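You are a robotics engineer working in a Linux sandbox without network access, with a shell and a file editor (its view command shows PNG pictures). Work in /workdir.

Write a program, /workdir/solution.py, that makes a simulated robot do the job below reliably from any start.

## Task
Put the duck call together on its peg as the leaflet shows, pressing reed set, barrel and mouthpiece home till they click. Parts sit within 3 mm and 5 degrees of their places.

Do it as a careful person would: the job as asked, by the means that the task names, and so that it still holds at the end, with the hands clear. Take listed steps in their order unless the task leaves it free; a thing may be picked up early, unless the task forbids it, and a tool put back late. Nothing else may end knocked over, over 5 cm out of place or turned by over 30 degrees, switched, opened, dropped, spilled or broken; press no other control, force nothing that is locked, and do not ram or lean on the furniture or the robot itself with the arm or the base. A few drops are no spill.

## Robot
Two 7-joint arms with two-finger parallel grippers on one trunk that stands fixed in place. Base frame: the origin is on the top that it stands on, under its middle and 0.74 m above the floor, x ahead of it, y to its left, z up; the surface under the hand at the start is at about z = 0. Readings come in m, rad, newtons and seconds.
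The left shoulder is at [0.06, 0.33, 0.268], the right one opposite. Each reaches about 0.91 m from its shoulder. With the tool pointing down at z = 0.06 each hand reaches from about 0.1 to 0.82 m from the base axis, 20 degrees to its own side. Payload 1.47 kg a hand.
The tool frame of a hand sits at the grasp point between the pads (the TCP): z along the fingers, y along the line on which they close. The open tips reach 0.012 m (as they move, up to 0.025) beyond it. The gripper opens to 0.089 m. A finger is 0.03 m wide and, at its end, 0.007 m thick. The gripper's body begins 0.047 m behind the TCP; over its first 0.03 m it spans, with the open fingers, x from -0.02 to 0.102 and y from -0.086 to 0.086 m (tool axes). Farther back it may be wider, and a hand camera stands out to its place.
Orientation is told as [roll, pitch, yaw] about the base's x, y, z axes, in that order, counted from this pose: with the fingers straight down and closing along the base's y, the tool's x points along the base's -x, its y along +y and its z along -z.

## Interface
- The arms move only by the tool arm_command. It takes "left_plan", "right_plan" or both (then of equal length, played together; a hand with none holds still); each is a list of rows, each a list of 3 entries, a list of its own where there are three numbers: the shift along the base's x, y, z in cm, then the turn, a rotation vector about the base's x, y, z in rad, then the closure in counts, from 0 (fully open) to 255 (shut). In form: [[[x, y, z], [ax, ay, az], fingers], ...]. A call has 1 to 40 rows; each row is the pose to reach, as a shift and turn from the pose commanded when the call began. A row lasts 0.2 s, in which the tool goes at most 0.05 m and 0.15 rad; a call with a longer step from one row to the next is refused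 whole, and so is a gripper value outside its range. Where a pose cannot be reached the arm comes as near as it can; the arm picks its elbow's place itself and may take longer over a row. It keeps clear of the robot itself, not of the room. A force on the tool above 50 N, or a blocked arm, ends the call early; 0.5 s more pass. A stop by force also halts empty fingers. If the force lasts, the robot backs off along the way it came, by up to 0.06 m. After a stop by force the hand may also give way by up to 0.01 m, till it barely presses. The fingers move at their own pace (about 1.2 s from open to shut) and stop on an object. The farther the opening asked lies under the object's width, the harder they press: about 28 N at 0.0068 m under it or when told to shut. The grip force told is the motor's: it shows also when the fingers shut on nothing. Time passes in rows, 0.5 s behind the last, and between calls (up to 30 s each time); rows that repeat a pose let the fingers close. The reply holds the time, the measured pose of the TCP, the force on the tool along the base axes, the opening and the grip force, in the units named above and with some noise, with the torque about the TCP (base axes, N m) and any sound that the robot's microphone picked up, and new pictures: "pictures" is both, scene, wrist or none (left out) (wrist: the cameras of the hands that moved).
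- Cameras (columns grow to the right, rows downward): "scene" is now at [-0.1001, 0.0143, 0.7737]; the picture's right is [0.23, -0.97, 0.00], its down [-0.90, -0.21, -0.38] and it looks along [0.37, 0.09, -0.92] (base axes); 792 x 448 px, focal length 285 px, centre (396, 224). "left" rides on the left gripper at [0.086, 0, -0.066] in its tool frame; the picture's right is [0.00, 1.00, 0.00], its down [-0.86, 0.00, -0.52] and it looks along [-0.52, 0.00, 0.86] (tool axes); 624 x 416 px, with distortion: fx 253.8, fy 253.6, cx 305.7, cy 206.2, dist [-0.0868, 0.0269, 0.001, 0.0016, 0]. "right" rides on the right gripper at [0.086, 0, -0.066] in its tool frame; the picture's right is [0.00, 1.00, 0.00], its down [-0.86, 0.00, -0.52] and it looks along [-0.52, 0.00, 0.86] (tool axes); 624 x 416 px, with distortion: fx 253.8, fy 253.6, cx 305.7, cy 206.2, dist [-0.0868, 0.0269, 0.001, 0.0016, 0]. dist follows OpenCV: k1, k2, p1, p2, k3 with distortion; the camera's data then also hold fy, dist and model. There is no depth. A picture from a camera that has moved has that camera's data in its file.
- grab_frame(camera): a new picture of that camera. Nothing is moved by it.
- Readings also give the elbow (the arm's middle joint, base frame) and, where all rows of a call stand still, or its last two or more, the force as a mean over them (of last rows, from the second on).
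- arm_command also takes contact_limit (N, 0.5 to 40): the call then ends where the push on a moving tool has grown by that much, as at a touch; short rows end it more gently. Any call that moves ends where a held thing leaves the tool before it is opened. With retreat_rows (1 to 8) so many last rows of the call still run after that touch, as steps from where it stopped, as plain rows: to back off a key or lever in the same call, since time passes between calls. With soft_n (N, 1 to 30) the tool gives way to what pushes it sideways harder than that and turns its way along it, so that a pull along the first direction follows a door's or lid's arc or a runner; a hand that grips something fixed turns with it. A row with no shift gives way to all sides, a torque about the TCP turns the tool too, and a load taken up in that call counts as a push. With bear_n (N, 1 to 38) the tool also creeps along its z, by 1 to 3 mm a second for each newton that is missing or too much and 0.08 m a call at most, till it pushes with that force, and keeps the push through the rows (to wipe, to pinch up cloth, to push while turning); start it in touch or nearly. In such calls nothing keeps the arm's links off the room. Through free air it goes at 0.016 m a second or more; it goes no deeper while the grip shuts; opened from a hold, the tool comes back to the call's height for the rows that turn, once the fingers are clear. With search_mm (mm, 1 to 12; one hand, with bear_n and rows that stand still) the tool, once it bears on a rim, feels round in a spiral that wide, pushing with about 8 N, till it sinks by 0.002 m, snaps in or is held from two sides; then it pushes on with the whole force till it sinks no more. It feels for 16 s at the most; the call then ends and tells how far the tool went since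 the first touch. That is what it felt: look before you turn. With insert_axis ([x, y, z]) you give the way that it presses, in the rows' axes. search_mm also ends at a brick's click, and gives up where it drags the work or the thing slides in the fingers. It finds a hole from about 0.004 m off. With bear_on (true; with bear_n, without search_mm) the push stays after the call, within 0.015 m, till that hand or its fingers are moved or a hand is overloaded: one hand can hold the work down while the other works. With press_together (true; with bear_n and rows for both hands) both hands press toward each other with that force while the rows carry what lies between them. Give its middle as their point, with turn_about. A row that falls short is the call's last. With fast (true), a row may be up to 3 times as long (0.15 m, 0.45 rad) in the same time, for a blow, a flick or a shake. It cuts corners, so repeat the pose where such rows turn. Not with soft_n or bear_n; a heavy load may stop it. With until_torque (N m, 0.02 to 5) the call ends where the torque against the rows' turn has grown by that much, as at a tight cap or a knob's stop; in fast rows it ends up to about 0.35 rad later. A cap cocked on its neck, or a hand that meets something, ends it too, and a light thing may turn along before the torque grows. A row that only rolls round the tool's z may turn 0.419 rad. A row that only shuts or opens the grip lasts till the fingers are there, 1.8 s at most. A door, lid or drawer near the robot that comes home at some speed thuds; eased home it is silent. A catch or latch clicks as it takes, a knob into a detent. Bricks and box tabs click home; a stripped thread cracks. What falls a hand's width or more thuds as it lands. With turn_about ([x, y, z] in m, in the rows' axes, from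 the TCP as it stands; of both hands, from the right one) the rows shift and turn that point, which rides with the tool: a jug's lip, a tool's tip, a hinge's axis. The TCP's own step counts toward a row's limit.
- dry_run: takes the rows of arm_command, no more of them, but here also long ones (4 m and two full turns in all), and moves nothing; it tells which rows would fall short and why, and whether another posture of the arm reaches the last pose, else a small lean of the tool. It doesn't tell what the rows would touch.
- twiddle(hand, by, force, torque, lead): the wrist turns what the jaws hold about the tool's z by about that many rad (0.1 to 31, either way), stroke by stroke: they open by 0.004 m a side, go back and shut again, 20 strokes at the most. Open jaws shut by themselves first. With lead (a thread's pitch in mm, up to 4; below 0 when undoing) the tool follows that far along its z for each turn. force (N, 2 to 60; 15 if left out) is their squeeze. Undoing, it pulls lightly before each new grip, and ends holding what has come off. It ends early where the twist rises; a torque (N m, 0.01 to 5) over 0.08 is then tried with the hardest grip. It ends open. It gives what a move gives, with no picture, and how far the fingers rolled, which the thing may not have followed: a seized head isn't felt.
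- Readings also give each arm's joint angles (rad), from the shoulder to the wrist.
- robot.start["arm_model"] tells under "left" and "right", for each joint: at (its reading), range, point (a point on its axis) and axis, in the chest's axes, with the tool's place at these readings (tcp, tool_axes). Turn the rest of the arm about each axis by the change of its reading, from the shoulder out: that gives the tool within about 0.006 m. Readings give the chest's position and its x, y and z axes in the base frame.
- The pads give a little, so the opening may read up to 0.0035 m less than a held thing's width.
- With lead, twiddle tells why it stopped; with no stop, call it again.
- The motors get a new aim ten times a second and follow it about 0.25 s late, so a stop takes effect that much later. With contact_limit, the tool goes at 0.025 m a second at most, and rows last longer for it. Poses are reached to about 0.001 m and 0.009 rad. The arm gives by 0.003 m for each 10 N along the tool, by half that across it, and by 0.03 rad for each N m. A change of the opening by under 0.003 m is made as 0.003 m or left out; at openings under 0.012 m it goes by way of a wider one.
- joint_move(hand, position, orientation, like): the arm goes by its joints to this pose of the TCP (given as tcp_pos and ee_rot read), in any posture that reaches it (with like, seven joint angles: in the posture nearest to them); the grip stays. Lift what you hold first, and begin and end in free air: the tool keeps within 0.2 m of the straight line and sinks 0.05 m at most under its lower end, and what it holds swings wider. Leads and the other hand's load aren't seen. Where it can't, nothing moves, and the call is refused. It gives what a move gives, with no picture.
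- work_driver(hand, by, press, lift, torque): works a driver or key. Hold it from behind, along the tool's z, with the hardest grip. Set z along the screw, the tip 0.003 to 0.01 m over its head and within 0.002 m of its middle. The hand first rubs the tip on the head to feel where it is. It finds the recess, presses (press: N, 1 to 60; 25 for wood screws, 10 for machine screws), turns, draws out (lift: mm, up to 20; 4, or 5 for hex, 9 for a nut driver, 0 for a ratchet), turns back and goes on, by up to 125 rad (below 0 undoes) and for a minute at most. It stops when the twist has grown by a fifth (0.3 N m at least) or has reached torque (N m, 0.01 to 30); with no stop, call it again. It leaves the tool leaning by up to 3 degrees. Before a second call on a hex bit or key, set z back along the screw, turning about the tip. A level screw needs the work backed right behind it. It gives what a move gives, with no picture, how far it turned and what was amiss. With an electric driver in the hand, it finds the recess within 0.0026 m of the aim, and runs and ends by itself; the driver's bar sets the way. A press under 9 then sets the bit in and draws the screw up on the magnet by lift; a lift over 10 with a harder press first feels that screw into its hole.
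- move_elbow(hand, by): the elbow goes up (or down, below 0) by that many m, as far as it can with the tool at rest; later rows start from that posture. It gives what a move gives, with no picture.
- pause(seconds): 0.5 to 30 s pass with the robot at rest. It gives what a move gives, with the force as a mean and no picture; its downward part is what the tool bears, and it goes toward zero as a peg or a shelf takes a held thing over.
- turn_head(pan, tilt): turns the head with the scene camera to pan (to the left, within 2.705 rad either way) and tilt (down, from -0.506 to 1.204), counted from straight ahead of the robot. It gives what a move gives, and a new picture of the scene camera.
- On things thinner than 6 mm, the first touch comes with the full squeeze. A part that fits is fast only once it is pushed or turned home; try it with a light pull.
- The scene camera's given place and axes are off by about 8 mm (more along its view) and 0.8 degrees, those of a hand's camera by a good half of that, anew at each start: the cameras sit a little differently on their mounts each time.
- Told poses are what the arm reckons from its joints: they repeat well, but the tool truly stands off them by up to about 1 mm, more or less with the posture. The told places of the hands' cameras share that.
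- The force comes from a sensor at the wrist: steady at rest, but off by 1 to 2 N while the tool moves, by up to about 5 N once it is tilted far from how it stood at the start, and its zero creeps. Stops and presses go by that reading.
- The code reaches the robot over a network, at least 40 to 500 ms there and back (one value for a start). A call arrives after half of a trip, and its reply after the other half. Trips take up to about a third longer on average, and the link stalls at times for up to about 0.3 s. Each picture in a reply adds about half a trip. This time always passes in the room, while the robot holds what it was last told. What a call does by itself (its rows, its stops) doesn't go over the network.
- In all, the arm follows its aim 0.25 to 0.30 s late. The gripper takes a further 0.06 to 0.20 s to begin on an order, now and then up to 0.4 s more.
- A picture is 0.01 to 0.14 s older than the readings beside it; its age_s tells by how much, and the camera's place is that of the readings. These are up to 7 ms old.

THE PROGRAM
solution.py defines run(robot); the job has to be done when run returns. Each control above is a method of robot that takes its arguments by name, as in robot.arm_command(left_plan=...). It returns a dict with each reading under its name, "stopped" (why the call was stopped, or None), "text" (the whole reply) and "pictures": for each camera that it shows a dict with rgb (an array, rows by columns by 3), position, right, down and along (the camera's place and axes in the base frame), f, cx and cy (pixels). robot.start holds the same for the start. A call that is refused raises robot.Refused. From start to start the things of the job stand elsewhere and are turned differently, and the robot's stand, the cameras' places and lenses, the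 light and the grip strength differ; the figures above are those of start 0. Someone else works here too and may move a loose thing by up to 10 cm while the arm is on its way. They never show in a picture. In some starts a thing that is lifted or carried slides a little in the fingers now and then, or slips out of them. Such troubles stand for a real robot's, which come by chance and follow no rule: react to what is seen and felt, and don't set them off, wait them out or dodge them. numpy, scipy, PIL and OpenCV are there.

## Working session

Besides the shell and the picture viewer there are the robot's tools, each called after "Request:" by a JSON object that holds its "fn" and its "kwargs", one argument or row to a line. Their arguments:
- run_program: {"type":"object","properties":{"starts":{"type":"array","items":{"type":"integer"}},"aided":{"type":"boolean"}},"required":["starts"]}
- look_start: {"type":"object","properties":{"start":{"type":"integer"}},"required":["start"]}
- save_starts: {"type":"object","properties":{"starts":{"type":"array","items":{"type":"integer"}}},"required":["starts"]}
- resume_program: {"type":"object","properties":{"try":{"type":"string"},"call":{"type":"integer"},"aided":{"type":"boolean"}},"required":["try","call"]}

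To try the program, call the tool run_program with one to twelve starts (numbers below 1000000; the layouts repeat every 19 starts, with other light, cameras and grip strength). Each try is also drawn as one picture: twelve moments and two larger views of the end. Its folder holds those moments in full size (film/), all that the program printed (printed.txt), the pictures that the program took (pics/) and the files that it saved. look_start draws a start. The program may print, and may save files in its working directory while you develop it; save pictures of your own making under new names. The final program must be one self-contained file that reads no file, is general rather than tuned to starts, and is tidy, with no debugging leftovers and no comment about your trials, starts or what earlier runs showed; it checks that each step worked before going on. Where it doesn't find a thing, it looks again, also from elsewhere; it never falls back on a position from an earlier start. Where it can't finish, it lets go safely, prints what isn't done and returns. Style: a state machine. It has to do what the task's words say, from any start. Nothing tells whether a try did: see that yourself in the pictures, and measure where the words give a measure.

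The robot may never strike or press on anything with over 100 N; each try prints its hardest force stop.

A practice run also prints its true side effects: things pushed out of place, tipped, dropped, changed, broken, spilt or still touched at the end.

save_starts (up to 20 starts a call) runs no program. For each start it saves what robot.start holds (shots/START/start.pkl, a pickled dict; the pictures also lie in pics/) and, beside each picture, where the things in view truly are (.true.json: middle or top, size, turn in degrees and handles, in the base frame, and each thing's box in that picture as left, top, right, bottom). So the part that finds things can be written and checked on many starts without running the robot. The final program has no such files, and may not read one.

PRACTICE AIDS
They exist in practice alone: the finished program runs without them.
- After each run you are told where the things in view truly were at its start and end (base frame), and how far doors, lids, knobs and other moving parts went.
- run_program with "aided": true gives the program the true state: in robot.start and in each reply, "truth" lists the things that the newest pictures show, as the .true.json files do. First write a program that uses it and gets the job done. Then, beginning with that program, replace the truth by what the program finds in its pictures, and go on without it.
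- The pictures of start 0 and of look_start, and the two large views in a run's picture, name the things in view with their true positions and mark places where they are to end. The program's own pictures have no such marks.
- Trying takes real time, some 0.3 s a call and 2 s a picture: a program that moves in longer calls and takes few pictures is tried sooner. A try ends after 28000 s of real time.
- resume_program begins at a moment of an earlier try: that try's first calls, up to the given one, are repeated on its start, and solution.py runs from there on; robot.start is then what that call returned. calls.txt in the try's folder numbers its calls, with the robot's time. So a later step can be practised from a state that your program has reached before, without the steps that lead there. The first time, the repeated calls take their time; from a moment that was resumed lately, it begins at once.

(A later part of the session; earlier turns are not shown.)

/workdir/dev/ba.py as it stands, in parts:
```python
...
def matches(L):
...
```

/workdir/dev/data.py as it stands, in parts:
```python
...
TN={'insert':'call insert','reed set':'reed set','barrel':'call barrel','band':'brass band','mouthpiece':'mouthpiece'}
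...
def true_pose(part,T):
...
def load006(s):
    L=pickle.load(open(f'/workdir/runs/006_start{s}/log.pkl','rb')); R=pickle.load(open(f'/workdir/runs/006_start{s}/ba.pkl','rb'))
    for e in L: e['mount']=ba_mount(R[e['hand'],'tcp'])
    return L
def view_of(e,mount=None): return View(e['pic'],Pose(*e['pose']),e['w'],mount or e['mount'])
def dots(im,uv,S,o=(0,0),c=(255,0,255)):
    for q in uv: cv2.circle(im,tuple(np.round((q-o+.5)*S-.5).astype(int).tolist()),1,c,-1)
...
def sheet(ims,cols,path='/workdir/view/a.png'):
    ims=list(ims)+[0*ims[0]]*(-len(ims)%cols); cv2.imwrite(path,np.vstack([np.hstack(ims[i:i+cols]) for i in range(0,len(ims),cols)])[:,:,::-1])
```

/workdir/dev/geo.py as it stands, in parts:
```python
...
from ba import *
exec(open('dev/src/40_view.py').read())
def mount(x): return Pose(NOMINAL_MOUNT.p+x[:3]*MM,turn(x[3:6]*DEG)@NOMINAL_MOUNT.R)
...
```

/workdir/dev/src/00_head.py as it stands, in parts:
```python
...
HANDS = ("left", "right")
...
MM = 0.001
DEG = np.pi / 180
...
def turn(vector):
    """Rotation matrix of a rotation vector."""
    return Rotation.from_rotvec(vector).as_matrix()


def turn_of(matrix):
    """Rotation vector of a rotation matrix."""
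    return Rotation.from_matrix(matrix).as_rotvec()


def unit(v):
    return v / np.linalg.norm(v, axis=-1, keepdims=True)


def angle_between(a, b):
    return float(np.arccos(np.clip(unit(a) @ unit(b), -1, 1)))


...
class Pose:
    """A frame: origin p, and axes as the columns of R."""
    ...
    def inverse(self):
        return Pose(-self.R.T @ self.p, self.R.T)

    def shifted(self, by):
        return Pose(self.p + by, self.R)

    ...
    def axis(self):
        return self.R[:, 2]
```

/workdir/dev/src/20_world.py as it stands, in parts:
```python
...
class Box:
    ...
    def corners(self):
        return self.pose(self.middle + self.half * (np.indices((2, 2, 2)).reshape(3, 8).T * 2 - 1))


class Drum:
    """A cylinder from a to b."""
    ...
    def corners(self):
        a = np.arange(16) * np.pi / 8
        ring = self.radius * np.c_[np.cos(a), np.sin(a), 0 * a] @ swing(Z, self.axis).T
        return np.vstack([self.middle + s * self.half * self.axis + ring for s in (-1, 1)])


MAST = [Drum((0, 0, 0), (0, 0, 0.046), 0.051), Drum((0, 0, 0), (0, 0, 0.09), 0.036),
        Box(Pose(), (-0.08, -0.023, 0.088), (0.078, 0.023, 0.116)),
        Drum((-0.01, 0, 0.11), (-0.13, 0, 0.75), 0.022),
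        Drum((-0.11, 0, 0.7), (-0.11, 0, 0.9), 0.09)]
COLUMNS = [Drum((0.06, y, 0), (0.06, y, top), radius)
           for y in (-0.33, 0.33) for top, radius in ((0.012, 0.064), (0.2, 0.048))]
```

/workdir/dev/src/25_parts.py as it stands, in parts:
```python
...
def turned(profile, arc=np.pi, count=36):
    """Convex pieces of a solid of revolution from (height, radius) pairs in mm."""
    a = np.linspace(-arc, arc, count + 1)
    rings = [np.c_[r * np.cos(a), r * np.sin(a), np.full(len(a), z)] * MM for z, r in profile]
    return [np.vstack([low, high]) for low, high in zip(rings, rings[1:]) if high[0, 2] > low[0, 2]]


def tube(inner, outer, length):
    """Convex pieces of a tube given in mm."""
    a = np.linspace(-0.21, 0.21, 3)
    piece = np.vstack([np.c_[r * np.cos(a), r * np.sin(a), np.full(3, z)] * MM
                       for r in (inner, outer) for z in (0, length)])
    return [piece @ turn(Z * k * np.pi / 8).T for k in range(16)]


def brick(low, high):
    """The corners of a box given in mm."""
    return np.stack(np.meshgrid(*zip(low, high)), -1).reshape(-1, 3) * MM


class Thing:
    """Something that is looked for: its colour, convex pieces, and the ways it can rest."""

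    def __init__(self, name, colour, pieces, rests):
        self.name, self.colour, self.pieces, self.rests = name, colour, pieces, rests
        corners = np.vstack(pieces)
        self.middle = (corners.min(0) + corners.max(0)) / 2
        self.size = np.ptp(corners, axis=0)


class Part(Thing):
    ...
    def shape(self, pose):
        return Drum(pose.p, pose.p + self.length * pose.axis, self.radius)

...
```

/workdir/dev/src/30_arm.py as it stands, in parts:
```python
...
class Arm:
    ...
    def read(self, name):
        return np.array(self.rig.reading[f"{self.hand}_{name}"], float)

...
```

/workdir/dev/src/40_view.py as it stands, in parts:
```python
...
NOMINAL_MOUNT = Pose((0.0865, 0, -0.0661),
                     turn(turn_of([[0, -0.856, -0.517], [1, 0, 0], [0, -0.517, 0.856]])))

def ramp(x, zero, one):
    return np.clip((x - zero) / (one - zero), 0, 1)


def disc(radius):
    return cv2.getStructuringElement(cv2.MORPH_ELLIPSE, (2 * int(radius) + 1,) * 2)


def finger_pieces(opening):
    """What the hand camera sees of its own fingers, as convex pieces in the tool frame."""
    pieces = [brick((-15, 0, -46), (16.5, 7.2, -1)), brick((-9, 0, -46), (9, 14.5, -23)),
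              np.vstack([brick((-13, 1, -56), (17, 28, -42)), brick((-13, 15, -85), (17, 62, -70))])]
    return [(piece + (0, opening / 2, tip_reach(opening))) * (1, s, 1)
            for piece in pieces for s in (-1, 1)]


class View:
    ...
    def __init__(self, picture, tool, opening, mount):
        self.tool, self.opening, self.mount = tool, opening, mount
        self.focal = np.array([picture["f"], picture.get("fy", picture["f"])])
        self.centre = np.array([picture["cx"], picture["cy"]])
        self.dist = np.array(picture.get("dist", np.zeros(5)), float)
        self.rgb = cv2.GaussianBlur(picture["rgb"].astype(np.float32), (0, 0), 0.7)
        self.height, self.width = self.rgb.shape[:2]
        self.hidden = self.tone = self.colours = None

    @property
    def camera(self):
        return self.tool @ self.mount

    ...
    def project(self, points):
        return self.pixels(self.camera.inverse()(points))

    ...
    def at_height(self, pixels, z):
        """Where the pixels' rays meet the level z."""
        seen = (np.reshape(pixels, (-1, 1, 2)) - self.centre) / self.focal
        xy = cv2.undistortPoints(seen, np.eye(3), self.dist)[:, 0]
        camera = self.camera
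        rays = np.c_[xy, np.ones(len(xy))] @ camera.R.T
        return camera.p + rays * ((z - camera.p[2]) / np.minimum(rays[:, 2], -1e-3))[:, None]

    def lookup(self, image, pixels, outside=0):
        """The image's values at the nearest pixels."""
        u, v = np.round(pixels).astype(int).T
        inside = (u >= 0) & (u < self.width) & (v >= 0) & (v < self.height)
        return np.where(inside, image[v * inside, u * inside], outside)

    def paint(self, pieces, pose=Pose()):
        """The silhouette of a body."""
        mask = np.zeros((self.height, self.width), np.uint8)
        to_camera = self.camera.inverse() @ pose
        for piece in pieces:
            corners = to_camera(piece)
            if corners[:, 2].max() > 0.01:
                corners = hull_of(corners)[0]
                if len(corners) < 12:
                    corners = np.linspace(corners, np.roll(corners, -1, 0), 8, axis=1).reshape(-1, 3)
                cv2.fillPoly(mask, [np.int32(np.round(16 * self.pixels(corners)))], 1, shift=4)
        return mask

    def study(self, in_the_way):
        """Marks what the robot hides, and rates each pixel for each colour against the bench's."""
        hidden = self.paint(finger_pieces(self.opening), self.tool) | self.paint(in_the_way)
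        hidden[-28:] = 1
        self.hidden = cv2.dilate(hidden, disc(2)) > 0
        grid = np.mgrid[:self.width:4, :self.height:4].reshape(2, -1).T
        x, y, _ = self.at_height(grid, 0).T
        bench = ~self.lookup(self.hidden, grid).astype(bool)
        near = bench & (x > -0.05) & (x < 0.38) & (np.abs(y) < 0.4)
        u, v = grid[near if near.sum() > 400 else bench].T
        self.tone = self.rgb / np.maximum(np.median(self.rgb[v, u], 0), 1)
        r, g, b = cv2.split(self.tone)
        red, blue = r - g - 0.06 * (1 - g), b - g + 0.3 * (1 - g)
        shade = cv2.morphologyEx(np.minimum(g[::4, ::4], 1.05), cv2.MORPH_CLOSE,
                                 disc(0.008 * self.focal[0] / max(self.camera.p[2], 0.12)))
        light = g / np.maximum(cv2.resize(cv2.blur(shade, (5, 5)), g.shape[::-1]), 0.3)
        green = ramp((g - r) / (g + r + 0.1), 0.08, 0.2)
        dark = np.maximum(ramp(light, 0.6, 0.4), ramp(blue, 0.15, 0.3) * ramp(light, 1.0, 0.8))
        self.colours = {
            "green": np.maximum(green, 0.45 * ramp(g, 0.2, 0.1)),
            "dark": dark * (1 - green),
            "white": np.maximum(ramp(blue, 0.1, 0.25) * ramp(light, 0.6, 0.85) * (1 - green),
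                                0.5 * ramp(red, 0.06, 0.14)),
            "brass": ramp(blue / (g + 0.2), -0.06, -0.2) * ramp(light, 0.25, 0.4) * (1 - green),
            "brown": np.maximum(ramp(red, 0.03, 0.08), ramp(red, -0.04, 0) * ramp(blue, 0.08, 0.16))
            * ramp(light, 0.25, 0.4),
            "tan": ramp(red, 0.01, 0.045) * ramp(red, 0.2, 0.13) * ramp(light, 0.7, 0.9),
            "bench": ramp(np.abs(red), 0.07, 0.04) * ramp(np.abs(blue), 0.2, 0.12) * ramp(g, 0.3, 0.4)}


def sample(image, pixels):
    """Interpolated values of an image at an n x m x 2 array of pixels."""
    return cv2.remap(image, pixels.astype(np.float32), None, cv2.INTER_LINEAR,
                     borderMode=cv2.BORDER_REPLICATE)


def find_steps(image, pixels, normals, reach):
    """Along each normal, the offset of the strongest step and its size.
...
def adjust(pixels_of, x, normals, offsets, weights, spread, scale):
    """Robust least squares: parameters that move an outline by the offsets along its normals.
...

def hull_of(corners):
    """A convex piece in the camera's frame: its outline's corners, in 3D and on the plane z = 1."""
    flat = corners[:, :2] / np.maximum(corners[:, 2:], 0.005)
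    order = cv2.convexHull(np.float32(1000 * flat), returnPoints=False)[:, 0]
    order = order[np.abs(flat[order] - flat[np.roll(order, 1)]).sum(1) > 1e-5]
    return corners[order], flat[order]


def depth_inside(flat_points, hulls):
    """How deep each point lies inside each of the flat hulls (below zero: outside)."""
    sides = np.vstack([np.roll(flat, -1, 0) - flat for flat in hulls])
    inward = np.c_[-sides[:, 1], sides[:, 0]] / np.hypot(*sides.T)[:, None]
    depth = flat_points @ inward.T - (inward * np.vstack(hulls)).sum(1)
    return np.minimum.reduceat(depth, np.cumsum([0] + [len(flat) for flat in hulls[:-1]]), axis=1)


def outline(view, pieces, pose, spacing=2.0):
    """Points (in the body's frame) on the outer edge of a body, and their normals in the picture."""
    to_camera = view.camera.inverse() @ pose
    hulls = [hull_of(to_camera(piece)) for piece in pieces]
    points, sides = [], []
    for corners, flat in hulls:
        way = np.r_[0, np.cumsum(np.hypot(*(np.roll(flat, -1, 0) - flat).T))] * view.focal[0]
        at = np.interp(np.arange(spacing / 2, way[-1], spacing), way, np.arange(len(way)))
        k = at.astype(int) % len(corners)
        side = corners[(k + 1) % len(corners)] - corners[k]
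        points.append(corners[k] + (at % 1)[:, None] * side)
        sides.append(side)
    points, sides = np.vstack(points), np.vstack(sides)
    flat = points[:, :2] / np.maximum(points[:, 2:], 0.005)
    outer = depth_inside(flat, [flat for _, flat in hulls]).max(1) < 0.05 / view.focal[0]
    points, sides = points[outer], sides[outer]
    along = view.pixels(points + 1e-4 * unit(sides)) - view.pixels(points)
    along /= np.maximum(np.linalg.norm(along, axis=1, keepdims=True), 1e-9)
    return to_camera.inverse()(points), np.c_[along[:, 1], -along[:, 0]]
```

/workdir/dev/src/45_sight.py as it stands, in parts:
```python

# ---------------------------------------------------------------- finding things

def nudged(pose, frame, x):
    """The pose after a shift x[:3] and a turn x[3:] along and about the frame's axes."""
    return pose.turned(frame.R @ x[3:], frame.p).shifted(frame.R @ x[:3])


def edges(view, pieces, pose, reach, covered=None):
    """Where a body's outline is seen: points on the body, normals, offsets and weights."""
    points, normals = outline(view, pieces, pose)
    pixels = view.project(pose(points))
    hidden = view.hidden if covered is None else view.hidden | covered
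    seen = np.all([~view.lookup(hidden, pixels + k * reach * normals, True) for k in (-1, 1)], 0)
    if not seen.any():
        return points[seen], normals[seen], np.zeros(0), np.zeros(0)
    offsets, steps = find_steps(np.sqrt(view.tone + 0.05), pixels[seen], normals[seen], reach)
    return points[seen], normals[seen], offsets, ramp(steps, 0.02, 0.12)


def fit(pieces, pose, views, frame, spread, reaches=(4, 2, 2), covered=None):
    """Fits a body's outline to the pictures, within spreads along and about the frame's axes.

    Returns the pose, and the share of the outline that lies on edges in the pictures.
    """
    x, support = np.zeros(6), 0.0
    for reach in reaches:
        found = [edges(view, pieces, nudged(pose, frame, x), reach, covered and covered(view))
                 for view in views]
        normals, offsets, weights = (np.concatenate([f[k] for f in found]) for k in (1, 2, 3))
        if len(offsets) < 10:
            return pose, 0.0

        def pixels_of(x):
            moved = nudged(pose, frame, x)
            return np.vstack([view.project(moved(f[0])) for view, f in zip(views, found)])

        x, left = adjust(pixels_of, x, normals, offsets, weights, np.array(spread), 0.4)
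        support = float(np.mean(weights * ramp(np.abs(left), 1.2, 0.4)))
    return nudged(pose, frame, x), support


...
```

View /workdir/view/a.png

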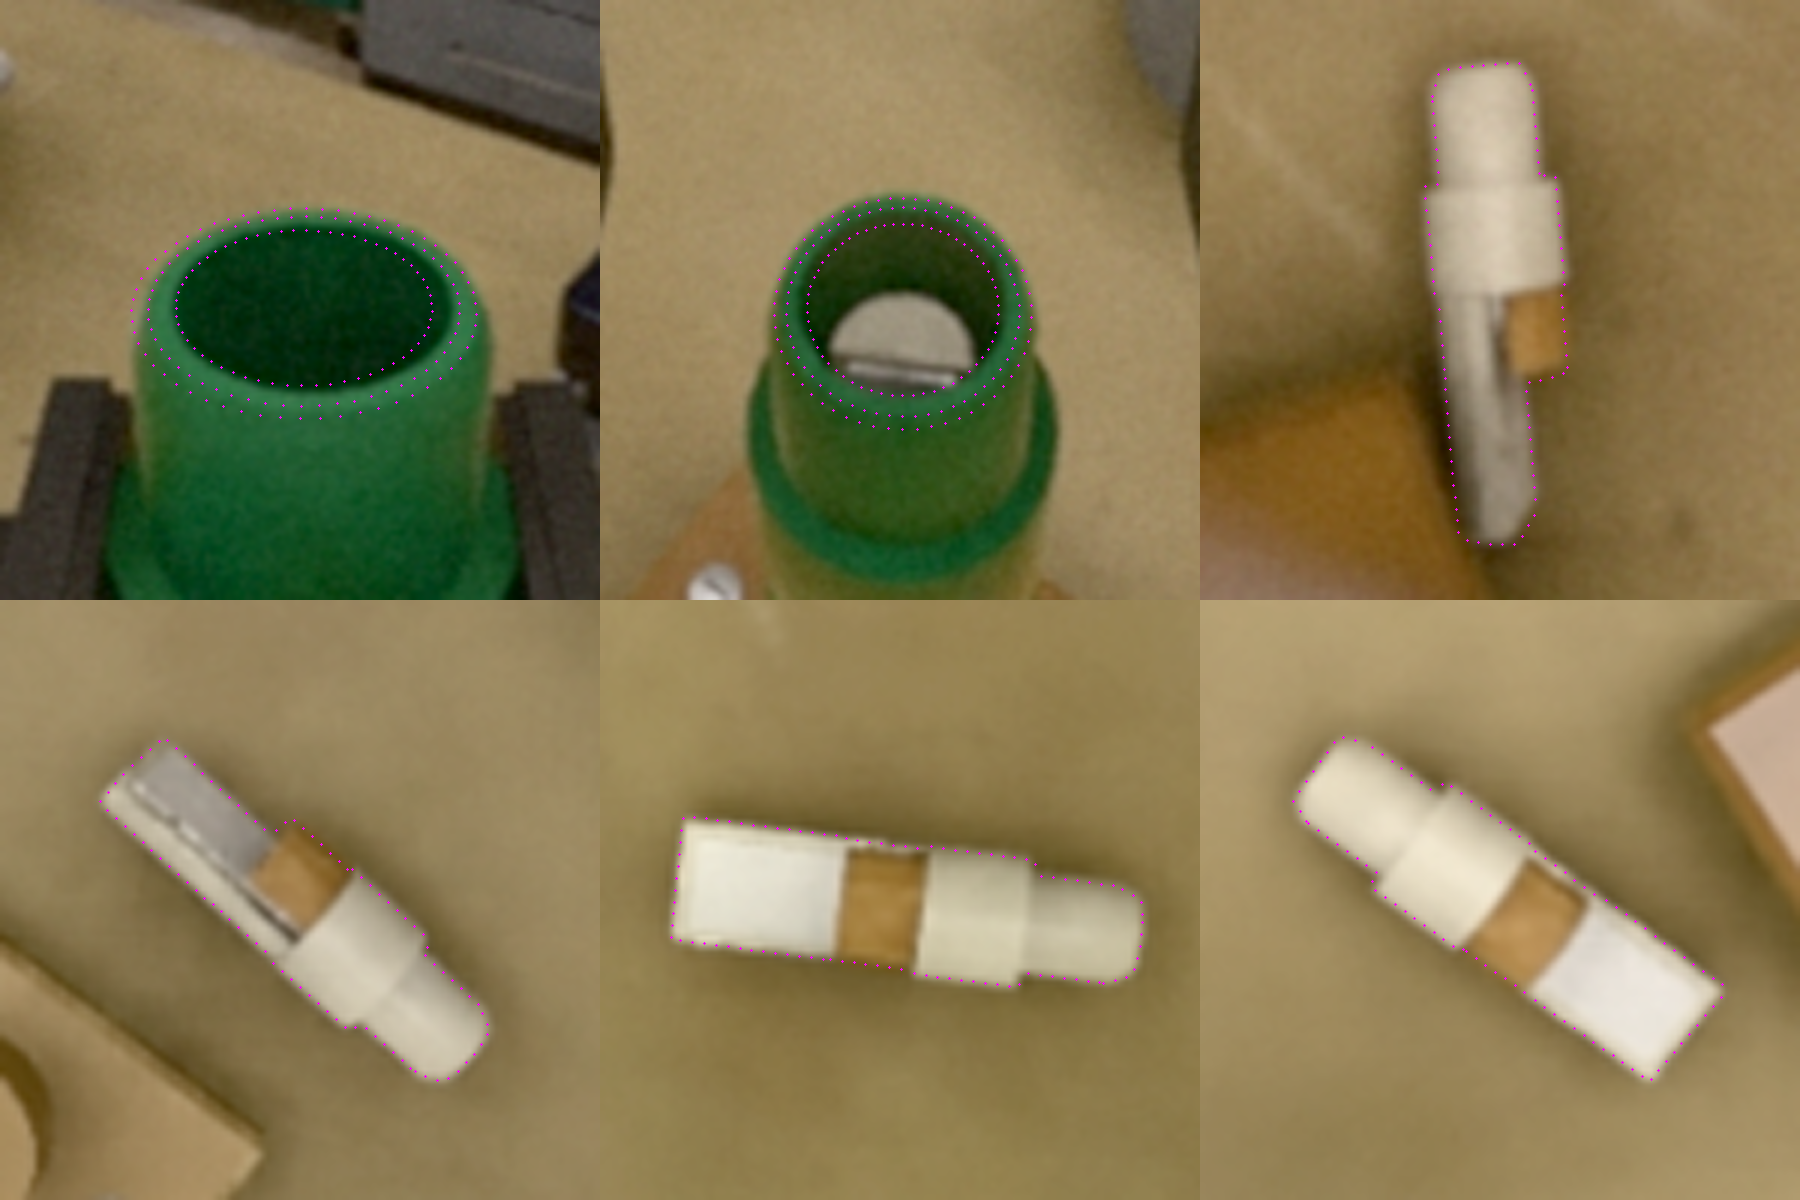

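```bash
cd /workdir/dev; python - <<'E'
p='src/25_parts.py'; s=open(p).read()
a=s.index('class Thing'); 
s=s[:a]+'''def circle(z, radius, y=0):
    """A level circle given in mm."""
    a = np.arange(36) * np.pi / 18
    return np.c_[radius * np.cos(a), y + radius * np.sin(a), np.full(36, z)] * MM


class Thing:
    """Something that is looked for.

    It has a colour, convex pieces, rims (closed lines on its end faces) and ways it can rest.
    """

    def __init__(self, name, colour, pieces, rims, rests):
        self.name, self.colour, self.pieces, self.rims, self.rests = name, colour, pieces, rims, rests
        self.corners = np.vstack(pieces)
        self.middle = (self.corners.min(0) + self.corners.max(0)) / 2
        self.size = np.ptp(self.corners, axis=0)

    def shapes(self, pose):
        return [Box(pose, piece.min(0), piece.max(0)) for piece in self.pieces]


class Part(Thing):
    """A turned part. Its frame lies in its lower end, with z along it as it is to stand.

    Figures are given in mm. profile: (height, radius) pairs; grip: the heights between which it
    is gripped; clear, seat: the height of its lower end over the bench where it passes the top
    of the stack, and where it is home; slope: the angle (degrees) at which it lies on its side.
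    """

    def __init__(self, name, colour, profile, rims, grip, clear, seat, clicks, slope=0, pieces=None,
                 rolls=(0,)):
        self.clicks, self.profile = clicks, np.array(profile) * MM
        self.grip, self.clear, self.seat = np.array(grip) * MM, clear * MM, seat * MM
        self.length, self.radius = self.profile.max(0)
        self.width = 2 * np.interp(self.grip.mean(), *self.profile.T)
        self.stands = self.length < 6 * self.radius
        rests = [turn(Z * yaw) @ turn(-Y * (90 + slope) * DEG) @ turn(Z * roll * DEG)
                 for yaw in np.arange(16) * np.pi / 8 for roll in rolls]
        rests += [np.eye(3), turn(X * np.pi)] if self.stands else []
        super().__init__(name, colour, pieces or turned(profile), rims, rests)

    def shapes(self, pose):
        return [Drum(pose.p, pose.p + self.length * pose.axis, self.radius)]

    def balls(self, pose):
        heights = np.linspace(self.radius / 2, self.length - self.radius / 2, 4)
        return np.c_[pose.p + heights[:, None] * pose.axis, np.full(4, self.radius)]


BLOCK_TOP, PEG_TOP = 0.018, 0.046
FLAT = [turn(Z * yaw) for yaw in np.arange(-6, 6) * np.pi / 12]
BLOCK = Thing("peg block", "brown", [brick((-34, -49, 0), (34, 49, 18))],
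              [brick((-34, -49, 18), (34, 49, 18))[[0, 2, 6, 4]],
               circle(19, 4, -38), circle(19, 4, 38), circle(46, 4.2)], FLAT)
SOCKET = Thing("socket", "tan", [brick((-22, -34, 0), (22, 34, 5))] + turned([(5, 12.7), (20, 12.7)]),
               [circle(20, 6.4)], FLAT)
INSERT = Part("insert", "dark",
              [(0, 15.8), (3, 15.8), (12, 13.0), (20, 11.5), (29, 11.5), (35, 14.5), (45, 14.5),
               (45, 9.5), (60, 9.5), (63, 8.6)],
              [circle(63, 8.6), circle(63, 6.2), circle(0, 15.8), circle(0, 6.2)],
              grip=(35, 45), clear=46, seat=19, clicks=False, slope=2)
REED_BODY = [(0, 4.8), (3, 6.0), (13.5, 6.0), (13.5, 7.8), (27, 7.8)]
BOARD = turned([(37, 7.5), (56, 7.5)], 1.65, 18)[0] * (-1, 1, 1)
REED = Part("reed set", "white", REED_BODY + [(56, 7.8)], [BOARD[19:]],
            grip=(17, 27), clear=82, seat=68.3, clicks=True, rolls=(0, 90, 180, 270),
            pieces=turned(REED_BODY) + turned([(27, 7.4), (37, 7.4)]) + [BOARD])
BARREL = Part("barrel", "green",
              [(0, 14.5), (3, 16.2), (14, 16.2), (21, 14.0), (28, 16.2), (50, 16.2), (50, 12.5),
               (69, 12.5), (72, 11.3)], [circle(72, 10), circle(0, 10)],
              grip=(28, 50), clear=124.3, seat=64, clicks=True)
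BAND = Part("band", "brass", [(0, 17.4), (12, 17.4)],
            [circle(z, r) for z in (0, 12) for r in (13.5, 17.4)],
            grip=(0, 12), clear=136, seat=114, clicks=False, pieces=tube(13.3, 17.4, 12))
MOUTHPIECE = Part("mouthpiece", "dark", [(0, 16.2), (8, 16.2), (19, 12.6), (24, 13.6), (28, 13.4)],
                  [circle(28, 13.4), circle(28, 7.6), circle(0, 16.2), circle(0, 13)],
                  grip=(0, 8), clear=136, seat=126, clicks=True, slope=7)
PARTS = (INSERT, REED, BARREL, BAND, MOUTHPIECE)
'''
open(p,'w').write(s)
p='src/40_view.py'; s=open(p).read()
a=s.index('def outline')
s=s[:a]+'''def spaced(view, corners, spacing):
    """Points evenly spaced in the picture round a closed line in the camera's frame; their sides."""
    sides = np.roll(corners, -1, 0) - corners
    way = np.r_[0, np.cumsum(np.hypot(*(view.pixels(corners + sides) - view.pixels(corners)).T))]
    at = np.interp(np.arange(spacing / 2, min(way[-1], 2000), spacing), way, np.arange(len(way)))
    k = at.astype(int) % len(corners)
    return np.c_[corners[k] + (at % 1)[:, None] * sides[k], sides[k]]


def outline(view, thing, pose, spacing=2.0):
    """Points (in the thing's frame) on its rims and outer edge, and their normals in the picture."""
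    to_camera = view.camera.inverse() @ pose
    hulls = [hull_of(to_camera(piece)) for piece in thing.pieces]
    line = np.vstack([spaced(view, corners, spacing) for corners, _ in hulls])
    flat = line[:, :2] / np.maximum(line[:, 2:3], 0.005)
    line = line[depth_inside(flat, [flat for _, flat in hulls]).max(1) < 0.05 / view.focal[0]]
    eye = to_camera.inverse().p
    rims = [spaced(view, to_camera(rim), spacing) for rim in thing.rims
            if unit(eye - rim[0])[2] * np.sign(rim[0, 2] - thing.middle[2]) > 0.25]
    if sum(len(rim) for rim in rims):
        rims = np.vstack(rims)
        apart = np.linalg.norm(view.pixels(line[:, :3])[:, None] - view.pixels(rims[:, :3]), axis=2)
        line = np.vstack([line[apart.min(1) > 4], rims])
    points = line[:, :3]
    along = view.pixels(points + 1e-4 * unit(line[:, 3:])) - view.pixels(points)
    along /= np.maximum(np.linalg.norm(along, axis=1, keepdims=True), 1e-9)
    return to_camera.inverse()(points), np.c_[along[:, 1], -along[:, 0]]
'''
s=s.replace('''        self.hidden = self.tone = self.colours = None
''','''        self.robot = self.hidden = self.tone = self.colours = None
''').replace('''        self.hidden = cv2.dilate(hidden, disc(2)) > 0
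''','''        self.robot = self.hidden = cv2.dilate(hidden, disc(2)) > 0
''').replace('''

def sample(''','''
    def cover(self, things):
        """Leaves out of account, besides the robot, where these (thing, pose) pairs are."""
        masks = [self.paint(thing.pieces, pose) for thing, pose in things]
        self.hidden = self.robot | (cv2.dilate(sum(masks, np.uint8(self.robot) * 0), disc(2)) > 0)


def sample(''')
s=s.replace('''        dark = np.maximum(ramp(light, 0.6, 0.4), ramp(blue, 0.15, 0.3) * ramp(light, 1.0, 0.8))
''','''        sheen = np.maximum(ramp(blue, 0.1, 0.2), ramp(red, 0.04, 0.08) * ramp(blue, -0.12, -0.05))
        dark = np.maximum(ramp(light, 0.55, 0.38), sheen * ramp(light, 1.0, 0.8))
''')
open(p,'w').write(s)
open('src/45_sight.py','w').write('''

# ---------------------------------------------------------------- finding things

def nudged(pose, frame, x):
    """The pose after a shift x[:3] and a turn x[3:] along and about the frame's axes."""
    return pose.turned(frame.R @ x[3:], frame.p).shifted(frame.R @ x[:3])


def edges(view, thing, pose, reach):
    """Where a thing's outline is seen: points on the thing, normals, offsets and weights."""
    points, normals = outline(view, thing, pose)
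    pixels = view.project(pose(points))
    reach = int(np.clip(round(reach * view.scale(pose(thing.middle))), 2, 14))
    seen = np.all([~view.lookup(view.hidden, pixels + k * normals, True) for k in (-1.5, 1.5)], 0)
    if not seen.any():
        return points[seen], normals[seen], np.zeros(0), np.zeros(0)
    offsets, steps = find_steps(np.sqrt(view.tone + 0.05), pixels[seen], normals[seen], reach)
    return points[seen], normals[seen], offsets, ramp(steps, 0.02, 0.12)


def fit(thing, pose, views, frame, spread, reaches=(2 * MM, MM, MM)):
    """Fits a thing's outline to the pictures, within spreads along and about the frame's axes.

    Returns the pose, and the share of the outline that lies on edges in the pictures.
    """
    x, support = np.zeros(6), 0.0
    for reach in reaches:
        found = [edges(view, thing, nudged(pose, frame, x), reach) for view in views]
        normals, offsets, weights = (np.concatenate([f[k] for f in found]) for k in (1, 2, 3))
        if len(offsets) < 10:
            return pose, 0.0

        def pixels_of(x):
            moved = nudged(pose, frame, x)
            return np.vstack([view.project(moved(f[0])) for view, f in zip(views, found)])

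        x, left = adjust(pixels_of, x, normals, offsets, weights, np.array(spread), 0.4)
        support = float(np.mean(weights * ramp(np.abs(left), 1.4, 0.5)))
    return nudged(pose, frame, x), support


def overlap(thing, pose, view):
    """How well a thing's colour fills its silhouette and ends there, on the bare bench; and the
    share of the silhouette that is in sight."""
    mask = view.paint(thing.pieces, pose)
    scale = view.scale(pose(thing.middle))
    rim = cv2.dilate(mask, disc(2 + 0.004 * scale)) > cv2.dilate(mask, disc(1))
    inside, rim = (mask > 0) & ~view.hidden, rim & ~view.hidden
    framed = view.lookup(np.ones_like(mask), view.project(pose(thing.corners[::3]))).mean()
    share = framed * inside.sum() / max(mask.sum(), 1)
    if share < 0.2 or not rim.any():
        return 0.0, 0.0
    colour = view.colours[thing.colour]
    score = colour[inside].sum() / (inside.sum() + colour[rim].sum())
    return float(score * ramp(view.colours["bench"][rim].mean(), 0.1, 0.5)), float(share)


def resting(thing, R, x, y, level):
    """The pose of a thing that rests on a level, with its middle over (x, y)."""
    return Pose(np.r_[(x, y) - (R @ thing.middle)[:2], level - (thing.corners @ R[2]).min()], R)


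def guesses(thing, view, level_at):
    """Resting poses that match patches of the thing's colour in one picture, with their scores."""
    colour = np.float32(view.colours[thing.colour] * ~view.hidden)
    signed = 2 * colour - ~view.hidden
    scale = view.focal[0] / max(view.camera.p[2], 0.1)
    patch = (cv2.GaussianBlur(colour, (0, 0), 0.4 * scale * np.median(thing.size))
             - cv2.GaussianBlur(colour, (0, 0), 0.8 * scale * thing.size.max()))
    peaks = np.argwhere((patch == cv2.dilate(patch, disc(4))) & (patch > 0.04))[:, ::-1]
    seeds = [(pixel, level_at(view.at_height(pixel, 0.015)[0]))
             for pixel in sorted(peaks, key=lambda p: -patch[p[1], p[0]])]
    found = []
    for pixel, level in [seed for seed in seeds if seed[1] is not None][:6]:
        best = []
        for R in thing.rests:
            height = resting(thing, R, 0, 0, level)(thing.middle)[2]
            middle = view.at_height(pixel, height)[0]
            mask = view.paint(thing.pieces, resting(thing, R, *middle[:2], level))
            u, v, w, h = cv2.boundingRect(mask)
            play = int(0.35 * thing.size.max() * view.scale(middle)) + 2
            if w * h:
                window = cv2.copyMakeBorder(signed, *[play] * 4, cv2.BORDER_CONSTANT)
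                gain = cv2.matchTemplate(window[v:v + h + 2 * play, u:u + w + 2 * play],
                                         np.float32(mask[v:v + h, u:u + w]), cv2.TM_CCORR)
                _, top, _, at = cv2.minMaxLoc(gain)
                middle = view.at_height(pixel + at - play, height)[0]
                best.append((top, resting(thing, R, *middle[:2], level)))
        for _, pose in sorted(best, key=lambda b: -b[0])[:4 + len(best) // 16]:
            score, share = overlap(thing, pose, view)
            found.append((score * ramp(share, 0.2, 0.6), pose))
    return found


def fit_resting(thing, pose, views):
    """Fits a thing that rests on something level; returns its pose and how well it matches."""
    frame = Pose(pose(thing.middle), turn(Z * np.arctan2(pose.axis[1], pose.axis[0])))
    roll = 0.5 if abs(pose.axis[2]) < 0.7 else 0.002
    pose, support = fit(thing, pose, views, frame, (0.01, 0.01, 0.0001, roll, 0.002, 0.3))
    scores, shares = np.transpose([overlap(thing, pose, view) for view in views])
    return pose, scores @ shares / max(shares.sum(), 0.6) * (0.4 + 0.6 * support)


def find(thing, views, level_at):
    """The resting pose that best matches the pictures, and how well it does (0 to 1)."""
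    found = [guess for view in views for guess in guesses(thing, view, level_at)]
    tried, best = [], (None, 0.0)
    for score, pose in sorted(found, key=lambda g: -g[0]):
        fresh = all(np.linalg.norm(pose.p - t.p) > 0.008 or np.abs(pose.R - t.R).max() > 0.5
                    for t in tried)
        if score > 0.25 and fresh and len(tried) < 12:
            tried.append(pose)
            best = max(best, fit_resting(thing, pose, views), key=lambda b: b[1])
    return best
''')
E
cat > t13.py <<'E'
from data import *
import time
ROBOT=[s.corners() for s in MAST[:3]+[Drum((-0.01,0,0.11),(-0.04,0,0.27),0.022)]+COLUMNS]
def level(p): return 0.0 if -0.1<p[0]<0.45 and abs(p[1])<0.4 else None
def err(part,P,T):
    d=(P(part.middle)-T(part.middle))*1e3; a=angle_between(P.axis,T.axis)/DEG
    if part is BAND: a=min(a,180-a)
    return f'{d[0]:+.1f},{d[1]:+.1f} {a:3.0f}'
for s in eval(sys.argv[1]):
    L=load006(s); V=[view_of(e) for e in L if e['tag']=='survey']; [v.study(ROBOT) for v in V]; out=[]; t0=time.time(); K={}
    for th in (BLOCK,SOCKET):
        [v.cover(K.items()) for v in V]
        P,sc=find(th,V,level); K[th]=P; out.append(f'{th.name[:3]} {sc:.2f} {P.p[0]*1e3:.1f},{P.p[1]*1e3:.1f} {np.arctan2(P.R[1,0],P.R[0,0])/DEG:.1f}')
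    [v.cover(K.items()) for v in V]
    for part in PARTS:
        T=true_pose(part,L[0]['truth']); P,sc=find(part,V,level)
        out.append(f'{part.name[:3]} {sc:.2f} '+(err(part,P,T) if P else '-'))
    print(s,' | '.join(out),f'{time.time()-t0:.0f}s',flush=True); out=[]
    for part in PARTS:
        T=true_pose(part,L[0]['truth'])
        for e in [e for e in L if e['tag']==TN[part.name]]:
            v=view_of(e); v.study(ROBOT); v.cover(K.items()); P,sc=find(part,[v],lambda p:0.0 if np.linalg.norm(p-T(part.middle))<0.06 else None)
            out.append(f'{part.name[:3]} {sc:.2f} '+(err(part,P,T) if P else '-'))
    print('    ',' | '.join(out),flush=True)
E
export OMP_NUM_THREADS=1; python t13.py "range(1,7)" > /tmp/a & python t13.py "range(7,13)" >/tmp/b; wait; cat /tmp/a /tmp/b
```

```text
1 peg 0.77 250.1,-40.7 -0.4 | soc 0.72 310.4,90.2 -0.0 | ins 0.65 +0.6,+0.1   0 | ree 0.75 -0.5,+0.4   1 | bar 0.84 -0.8,+0.7   1 | ban 0.68 +0.5,-0.3   0 | mou 0.76 -0.2,-0.3   0 4s
     ins 0.81 +0.0,-0.1   0 | ins 0.66 -0.1,+0.2   0 | ree 0.84 +0.5,-0.4   0 | bar 0.86 +0.1,-0.7   1 | bar 0.95 -0.3,-0.3   1 | ban 0.87 -0.2,-0.1   0 | mou 0.77 -0.1,-0.1   0 | mou 0.85 -0.1,-0.2   0
2 peg 0.83 249.6,-40.1 0.6 | soc 0.74 310.3,90.7 -0.1 | ins 0.55 +0.4,-0.6   0 | ree 0.66 +0.6,-0.1   1 | bar 0.88 +1.3,-0.2   0 | ban 0.73 -0.1,-0.7   0 | mou 0.88 +0.3,+0.7   0 3s
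     ins 0.77 +0.8,-0.6   0 | ins 0.69 +0.8,-1.1   0 | ree 0.75 +0.5,+0.3   3 | bar 0.88 +1.3,-0.1   0 | bar 0.97 +0.9,+0.1   0 | ban 0.85 +0.1,-0.2   0 | mou 0.88 -0.2,-0.3   0 | mou 0.82 -0.9,-0.6   0
3 peg 0.86 199.4,59.9 -0.1 | soc 0.69 261.0,191.1 -0.3 | ins 0.75 -0.4,+0.0   0 | ree 0.72 +0.5,-1.1   4 | bar 0.33 -0.5,+0.7   0 | ban 0.77 +0.3,-0.8   0 | mou 0.84 -0.2,-0.5   0 4s
     ins 0.74 +0.1,-0.1   0 | ins 0.67 -0.2,-0.2   0 | ree 0.75 +0.6,-0.4   1 | bar 0.00 - | bar 0.00 - | ban 0.84 +0.3,-1.1   0 | mou 0.75 -0.9,-0.9   0 | mou 0.84 -0.7,-1.1   0
4 peg 0.81 199.6,-90.0 0.3 | soc 0.78 260.5,39.6 0.4 | ins 0.71 +0.0,-0.4   0 | ree 0.73 +0.4,+0.3   0 | bar 0.93 +0.3,-1.1   1 | ban 0.55 +0.4,+0.3   0 | mou 0.83 +0.3,-0.0   0 3s
     ins 0.70 +1.4,+0.8   0 | ins 0.60 +1.0,+0.4   0 | ree 0.78 +0.2,+0.4   1 | bar 0.85 +1.0,-0.8   1 | bar 0.96 +0.7,-0.8   1 | ban 0.88 +0.3,-0.7   0 | mou 0.85 -0.6,+0.3   0 | mou 0.84 -0.2,+0.0   0
5 peg 0.77 250.0,-40.6 0.2 | soc 0.72 309.8,90.2 -0.3 | ins 0.63 +0.0,-0.3   0 | ree 0.67 +0.7,+0.0   1 | bar 0.91 -0.2,+0.0   0 | ban 0.71 -0.2,-0.2   0 | mou 0.78 -0.1,-1.0   0 3s
     ins 0.72 -0.5,-0.5   0 | ins 0.56 -0.3,-0.6   0 | ree 0.75 +0.2,+0.1   0 | bar 0.92 -0.1,+0.3   0 | bar 0.97 -0.1,+0.4   0 | ban 0.69 +0.4,-0.7   0 | ban 0.87 +0.6,-0.9   0 | mou 0.87 -0.1,-0.4   0 | mou 0.83 +0.1,-0.8   0
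6 peg 0.79 199.3,9.7 0.4 | soc 0.70 260.3,141.2 0.4 | ins 0.65 -0.5,+0.3   0 | ree 0.65 +1.1,+0.6   4 | bar 0.85 -0.2,+0.9   0 | ban 0.71 +0.1,+0.4   0 | mou 0.77 +0.5,+0.3   0 4s
     ins 0.80 -0.5,+0.2   0 | ins 0.62 -0.3,+0.5   0 | ree 0.62 +0.5,+0.2   1 | ree 0.83 +0.2,-0.2   0 | bar 0.91 +0.3,-0.5   0 | bar 0.97 +0.2,-0.6   1 | ban 0.87 +0.1,+0.4   0 | mou 0.00 - | mou 0.84 -0.1,+0.1   0
7 peg 0.79 250.4,-40.2 -0.3 | soc 0.66 310.9,89.5 0.2 | ins 0.65 +1.1,-0.4   0 | ree 0.67 +0.3,-0.2   0 | bar 0.89 +0.5,+0.1   1 | ban 0.57 +0.4,-2.0   0 | mou 0.71 +1.3,+0.1   0 3s
     ins 0.79 +0.2,+1.1   0 | ins 0.67 +0.7,+1.0   0 | ree 0.74 +0.4,+0.5   0 | bar 0.62 -0.7,-1.2   6 | bar 0.73 +1.0,+0.6   1 | ban 0.80 -0.9,+0.0   0 | mou 0.87 +0.0,+1.1   0 | mou 0.87 +0.6,+1.0   0
8 peg 0.81 250.5,-40.6 -0.2 | soc 0.76 310.2,90.2 0.1 | ins 0.68 -0.2,+0.0   0 | ree 0.70 -0.5,-0.4   1 | bar 0.91 +0.2,-0.6   0 | ban 0.66 -0.3,-0.6   0 | mou 0.71 +0.2,-0.6   0 3s
     ins 0.83 -0.7,+0.4   0 | ins 0.67 -1.1,+0.6   0 | ree 0.77 -0.6,-0.1   1 | bar 0.91 +0.3,-0.1   1 | bar 0.98 +0.2,-0.2   1 | ban 0.80 -0.7,-0.7   0 | ban 0.84 -0.7,-0.0   0 | mou 0.80 -0.1,-0.0   0 | mou 0.78 +0.0,-0.3   0
9 peg 0.77 248.8,-89.7 -0.3 | soc 0.69 309.7,39.9 -0.2 | ins 0.65 -0.4,-0.3   0 | ree 0.68 -0.9,+0.2   2 | bar 0.92 -0.7,-0.4   1 | ban 0.57 -1.6,+1.3   0 | mou 0.78 -0.5,-0.4   0 3s
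     ins 0.76 +0.7,+0.2   0 | ins 0.67 +0.6,-0.1   0 | ree 0.78 -0.1,-0.4   0 | bar 0.80 +0.5,+0.3   2 | bar 0.98 +0.7,+0.3   1 | ban 0.88 +0.6,-0.0   0 | mou 0.82 -1.4,-0.1   0 | mou 0.87 -1.1,-1.0   0
10 peg 0.84 250.5,9.6 -0.2 | soc 0.67 310.8,140.5 -0.1 | ins 0.60 -0.0,-0.3   0 | ree 0.69 +0.6,+0.3   1 | bar 0.91 +0.2,+0.1   1 | ban 0.78 -0.2,-0.1   0 | mou 0.69 +0.7,-0.5   0 3s
     ins 0.80 +0.2,-0.1   0 | ins 0.69 +0.1,-0.3   0 | ree 0.76 +0.6,+0.3   1 | bar 0.84 +0.5,-0.3   0 | bar 0.97 +0.3,+0.1   0 | ban 0.91 +0.1,-0.2   0 | mou 0.87 +0.5,-0.5   0 | mou 0.82 +0.8,-0.3   0
11 peg 0.83 250.2,-40.0 -0.0 | soc 0.64 310.6,90.0 0.1 | ins 0.67 -0.0,-0.2   0 | ree 0.63 -0.3,-0.5   3 | bar 0.82 +0.6,+0.3   1 | ban 0.58 +1.1,+0.4   0 | mou 0.72 +0.5,+0.1   0 4s
     ins 0.69 -0.2,+0.5   0 | ins 0.69 -0.6,-0.2   0 | ree 0.72 -0.0,-0.8   2 | bar 0.00 - | bar 0.00 - | ban 0.78 +0.8,+0.5   0 | mou 0.81 -0.3,-0.2   0 | mou 0.84 -0.2,-0.3   0
12 peg 0.78 249.8,-39.4 -0.1 | soc 0.74 310.8,91.2 -0.2 | ins 0.66 -1.2,+1.6   0 | ree 0.67 -0.7,+2.1   1 | bar 0.88 +0.1,+1.5   1 | ban 0.72 -1.6,+1.9   0 | mou 0.70 -0.1,+1.2   0 3s
     ins 0.00 - | ins 0.00 - | ree 0.72 -0.6,+0.5   0 | ree 0.63 -0.5,+1.7   0 | bar 0.00 - | bar 0.97 +0.8,-0.2   1 | ban 0.81 -0.2,+0.8   0 | mou 0.82 -0.8,+1.1   0 | mou 0.84 -1.2,+0.9   0
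numpy/_core/fromnumeric.py:3860: RuntimeWarning: Mean of empty slice.
  return _methods._mean(a, axis=axis, dtype=dtype,
numpy/_core/_methods.py:136: RuntimeWarning: invalid value encountered in divide
  ret = um.true_divide(
```

```bash
cd /workdir/dev; python - <<'E'
p='src/40_view.py'; s=open(p).read()
a=s.index('    def paint('); b=s.index('    def study(')
s=s[:a]+'''    def paint(self, pieces, pose=Pose()):
        """The silhouette of a body."""
        mask = np.zeros((self.height, self.width), np.uint8)
        to_camera = self.camera.inverse() @ pose
        for piece in pieces:
            corners = in_front(to_camera(piece))
            if len(corners) < 3:
                continue
            flat = hull_of(corners)[1]
            if len(flat) > 2 and np.abs(flat).max() > 1.5:
                area, flat = cv2.intersectConvexConvex(np.float32(100 * flat), 100 * FIELD)
                flat = flat[:, 0] / 100 if area > 0 else []
            if len(flat) > 2:
                flat = np.linspace(flat, np.roll(flat, -1, 0), 4, False, axis=1).reshape(-1, 2)
                pixels = self.pixels(np.c_[flat, np.ones(len(flat))])
                cv2.fillPoly(mask, [np.int32(np.round(16 * pixels))], 1, shift=4)
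        return mask

'''+s[b:]
s=s.replace('''def hull_of(''','''def in_front(corners, near=0.01):
    """What lies in front of the camera of a convex piece in its frame."""
    front, back = corners[corners[:, 2] > near], corners[corners[:, 2] <= near, None]
    cuts = front + (back - front) * (near - front[:, 2:]) / (back - front)[..., 2:]
    return np.vstack([front, cuts.reshape(-1, 3)])


def hull_of(''')
s=s.replace('''

def ramp(''','''FIELD = np.float32([(-1.7, -1.2), (1.7, -1.2), (1.7, 1.2), (-1.7, 1.2)])    # on the plane z = 1


def ramp(''',1)
open(p,'w').write(s)
open('src/47_mount.py','w').write('''

# ---------------------------------------------------------------- where a camera sits on its hand

# Edges of the open finger on the tool's +y side: start, end (mm), and how many points to test.
FINGER_EDGES = [((8.1, 58.1, -24), (8.2, 58.0, -13), 14), ((16.09, 51.16, -1), (16.09, 51.13, 8), 8),
                ((15.07, 49.6, 10.36), (15.07, 46.8, 10.36), 4),
                ((10, 44.37, 10.5), (-11, 44.42, 10.5), 12),
                ((-14.23, 44.35, 7), (-14.23, 44.32, -20), 16)]


def calibrate(views):
    """A camera's pose in the tool frame from the open fingers in its pictures; None if unclear."""
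    points = np.vstack([np.linspace(a, b, n) for a, b, n in FINGER_EDGES]) * MM
    along = np.vstack([np.tile(unit(np.subtract(b, a)), (n, 1)) for a, b, n in FINGER_EDGES])
    points = np.vstack([points, points * (1, -1, 1)])
    along = np.vstack([along, along * (-1, 1, -1)])
    dark = -np.mean([view.rgb.mean(2) for view in views], 0)
    spread = np.r_[np.array((5, 3, 6)) * MM, np.full(3, 0.35 * DEG)]

    def mount(x):
        return nudged(NOMINAL_MOUNT, Pose(NOMINAL_MOUNT.p), x)

    def pixels_of(x, points=points):
        return views[0].pixels(mount(x).inverse()(points))

    def normals_of(x):
        return unit(pixels_of(x, points + 1e-4 * along) - pixels_of(x))[:, ::-1] * (-1, 1)

    x = np.zeros(6)
    shifts = np.mgrid[-44:45, -44:45].reshape(2, -1).T
    offsets = []
    for pixels, normals in zip(np.split(pixels_of(x), 2), np.split(normals_of(x), 2)):
        inner, outer = (sample(dark, pixels + k * normals + shifts[:, None]) for k in (-4, 4))
        contrast = np.minimum((inner - outer) / (10 - inner - outer), 0.5).sum(1)
        offsets.append(normals @ shifts[contrast.argmax()])
    x = adjust(pixels_of, x, normals_of(x), np.concatenate(offsets), 1.0, spread, 3.0)[0]
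    for reach, scale in ((8, 1.0), (4, 0.5), (2, 0.15), (2, 0.15)):
        offsets, steps = find_steps(dark, pixels_of(x), normals_of(x), reach)
        x, left = adjust(pixels_of, x, normals_of(x), offsets, ramp(steps, 3, 12), spread, scale)
    return mount(x) if np.mean((np.abs(left) < 0.7) & (steps > 5)) > 0.7 else None


# ---------------------------------------------------------------- free space

class Room:
    """The space over the bench. It counts as full except where the bench was seen through it."""

    LOW, CELL, SHAPE, CEILING = np.array((-0.3, -0.9, 0.005)), 0.01, (110, 180, 42), 0.28

    def __init__(self):
        self.cells = self.LOW + self.CELL * np.indices(self.SHAPE).reshape(3, -1).T
        self.full = self.cells[:, 2] < self.CEILING
        self.measure()

    def carve(self, views, known):
        """Empties the cells in front of the bench, or of convex pieces that are known otherwise."""
        for view in views:
            free = np.uint8(view.colours["bench"] > 0.5) | cv2.dilate(view.paint(known), disc(5))
            free = cv2.morphologyEx(free, cv2.MORPH_OPEN, disc(2))
            _, patches, stats, _ = cv2.connectedComponentsWithStats(free)
            free &= stats[patches, cv2.CC_STAT_AREA] > 2000
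            _, patches, stats, _ = cv2.connectedComponentsWithStats(1 - free)
            free |= stats[patches, cv2.CC_STAT_AREA] < 60
            free &= 1 - view.paint(finger_pieces(view.opening), view.tool)
            index = np.flatnonzero(self.full)
            local = view.camera.inverse()(self.cells[index])
            ahead = np.abs(local[:, :2]).max(1) < 1.6 * local[:, 2]
            self.full[index[ahead & (view.lookup(free, view.pixels(local)) > 0)]] = False
        self.measure()

    def measure(self):
        full = self.full.reshape(self.SHAPE)
        self.field = (ndimage.distance_transform_edt(~full) - 0.7) * self.CELL

    def distance(self, points):
        at = ((points - self.LOW) / self.CELL).reshape(-1, 3).T
        return ndimage.map_coordinates(self.field, at, order=1, mode="nearest").reshape(points.shape[:-1])
''')
E
cat > t16.py <<'E'
from data import *
import time
D=[]
for s in range(1,13):
    L=load006(s)
    for h in HANDS:
        E=[e for e in L if e['hand']==h and e['tag'] in('survey','cal')][:3]; t=time.time()
        m=calibrate([view_of(e,NOMINAL_MOUNT) for e in E]); b=E[0]['mount']
        if m is None: print(s,h,None); continue
        D.append(np.r_[(m.p-b.p)*1e3,turn_of(m.R@b.R.T)/DEG])
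print(np.array(D).round(2),np.std(D,0),time.time()-t)
E
python t16.py; python t13.py "[6]"
```

```text
[[-0.17  0.07  0.45 -0.04  0.07 -0.06]
 [-1.19  0.11  0.48 -0.01  0.16  0.04]
 [ 0.37  0.14  0.18 -0.02  0.08  0.06]
 [-0.18  0.67  0.54  0.02 -0.04  0.39]
 [-1.91  0.13  1.12  0.03  0.18  0.06]
 [ 0.57 -0.52  0.22 -0.04 -0.08 -0.13]
 [-0.11 -0.39 -0.34 -0.16  0.04  0.  ]
 [-0.5  -0.69  1.72 -0.03 -0.03 -0.22]
 [ 0.04 -0.72 -0.4  -0.22 -0.   -0.19]
 [ 0.34  0.14 -0.63 -0.01  0.05  0.1 ]
 [-0.43 -0.17 -0.54 -0.15  0.16  0.2 ]
 [-0.6   0.19  0.16  0.12  0.07 -0.04]
 [ 0.18 -0.3  -0.89 -0.17  0.05  0.08]
 [ 0.17 -0.81 -0.54 -0.07 -0.   -0.2 ]
 [-0.06  0.24 -0.03 -0.01  0.03  0.13]
 [-0.73 -0.76 -0.07 -0.02  0.21 -0.32]
 [ 0.34 -0.87 -2.22 -0.13  0.17 -0.25]
 [ 0.32 -0.49  0.67 -0.09 -0.14 -0.14]
 [-0.27 -0.83  0.85 -0.15  0.11 -0.16]
 [ 1.09  0.28 -1.21  0.08 -0.02  0.09]
 [ 0.2  -0.23 -1.92 -0.2   0.12  0.09]
 [-1.86 -0.31  1.83  0.02  0.12 -0.03]
 [ 0.18 -1.52  0.15 -0.27  0.14 -0.36]
 [ 0.37 -0.6  -0.56 -0.03  0.02 -0.24]] [0.696 0.491 0.958 0.095 0.087 0.176] 0.04084634780883789
6 peg 0.79 199.3,9.7 0.4 | soc 0.70 260.3,141.2 0.4 | ins 0.65 -0.5,+0.3   0 | ree 0.64 +1.1,+0.6   4 | bar 0.85 -0.2,+0.9   0 | ban 0.70 +0.1,+0.4   0 | mou 0.75 +0.6,+0.3   0 5s
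     ins 0.80 -0.5,+0.2   0 | ins 0.62 -0.3,+0.5   0 | ree 0.61 +0.5,+0.1   1 | ree 0.83 +0.2,-0.2   0 | bar 0.91 +0.3,-0.5   0 | bar 0.97 +0.2,-0.6   1 | ban 0.86 +0.1,+0.4   0 | mou 0.00 - | mou 0.84 -0.1,+0.1   0
```

```bash
cd /workdir/dev; cat > t17.py <<'E'
from data import *
ROBOT=[s.corners() for s in MAST[:3]+[Drum((-0.01,0,0.11),(-0.04,0,0.27),0.022)]+COLUMNS]
L=load006(6); e=[e for e in L if e['tag']=='mouthpiece'][0]; v=view_of(e); v.study(ROBOT); T=true_pose(MOUTHPIECE,e['truth'])
im=e['pic']['rgb'].copy(); im[v.hidden]=im[v.hidden]//2+(100,0,100); dots(im,v.project(T(outline(v,MOUTHPIECE,T,4)[0])),1,c=(0,255,0))
sheet([e['pic']['rgb'],im,np.repeat(255*v.colours['dark'][...,None],3,2).astype(np.uint8)],3); print(overlap(MOUTHPIECE,T,v),v.camera.p)
E
python t17.py
```

```text
(0.0, 0.0) [0.034 0.006 0.141]
```

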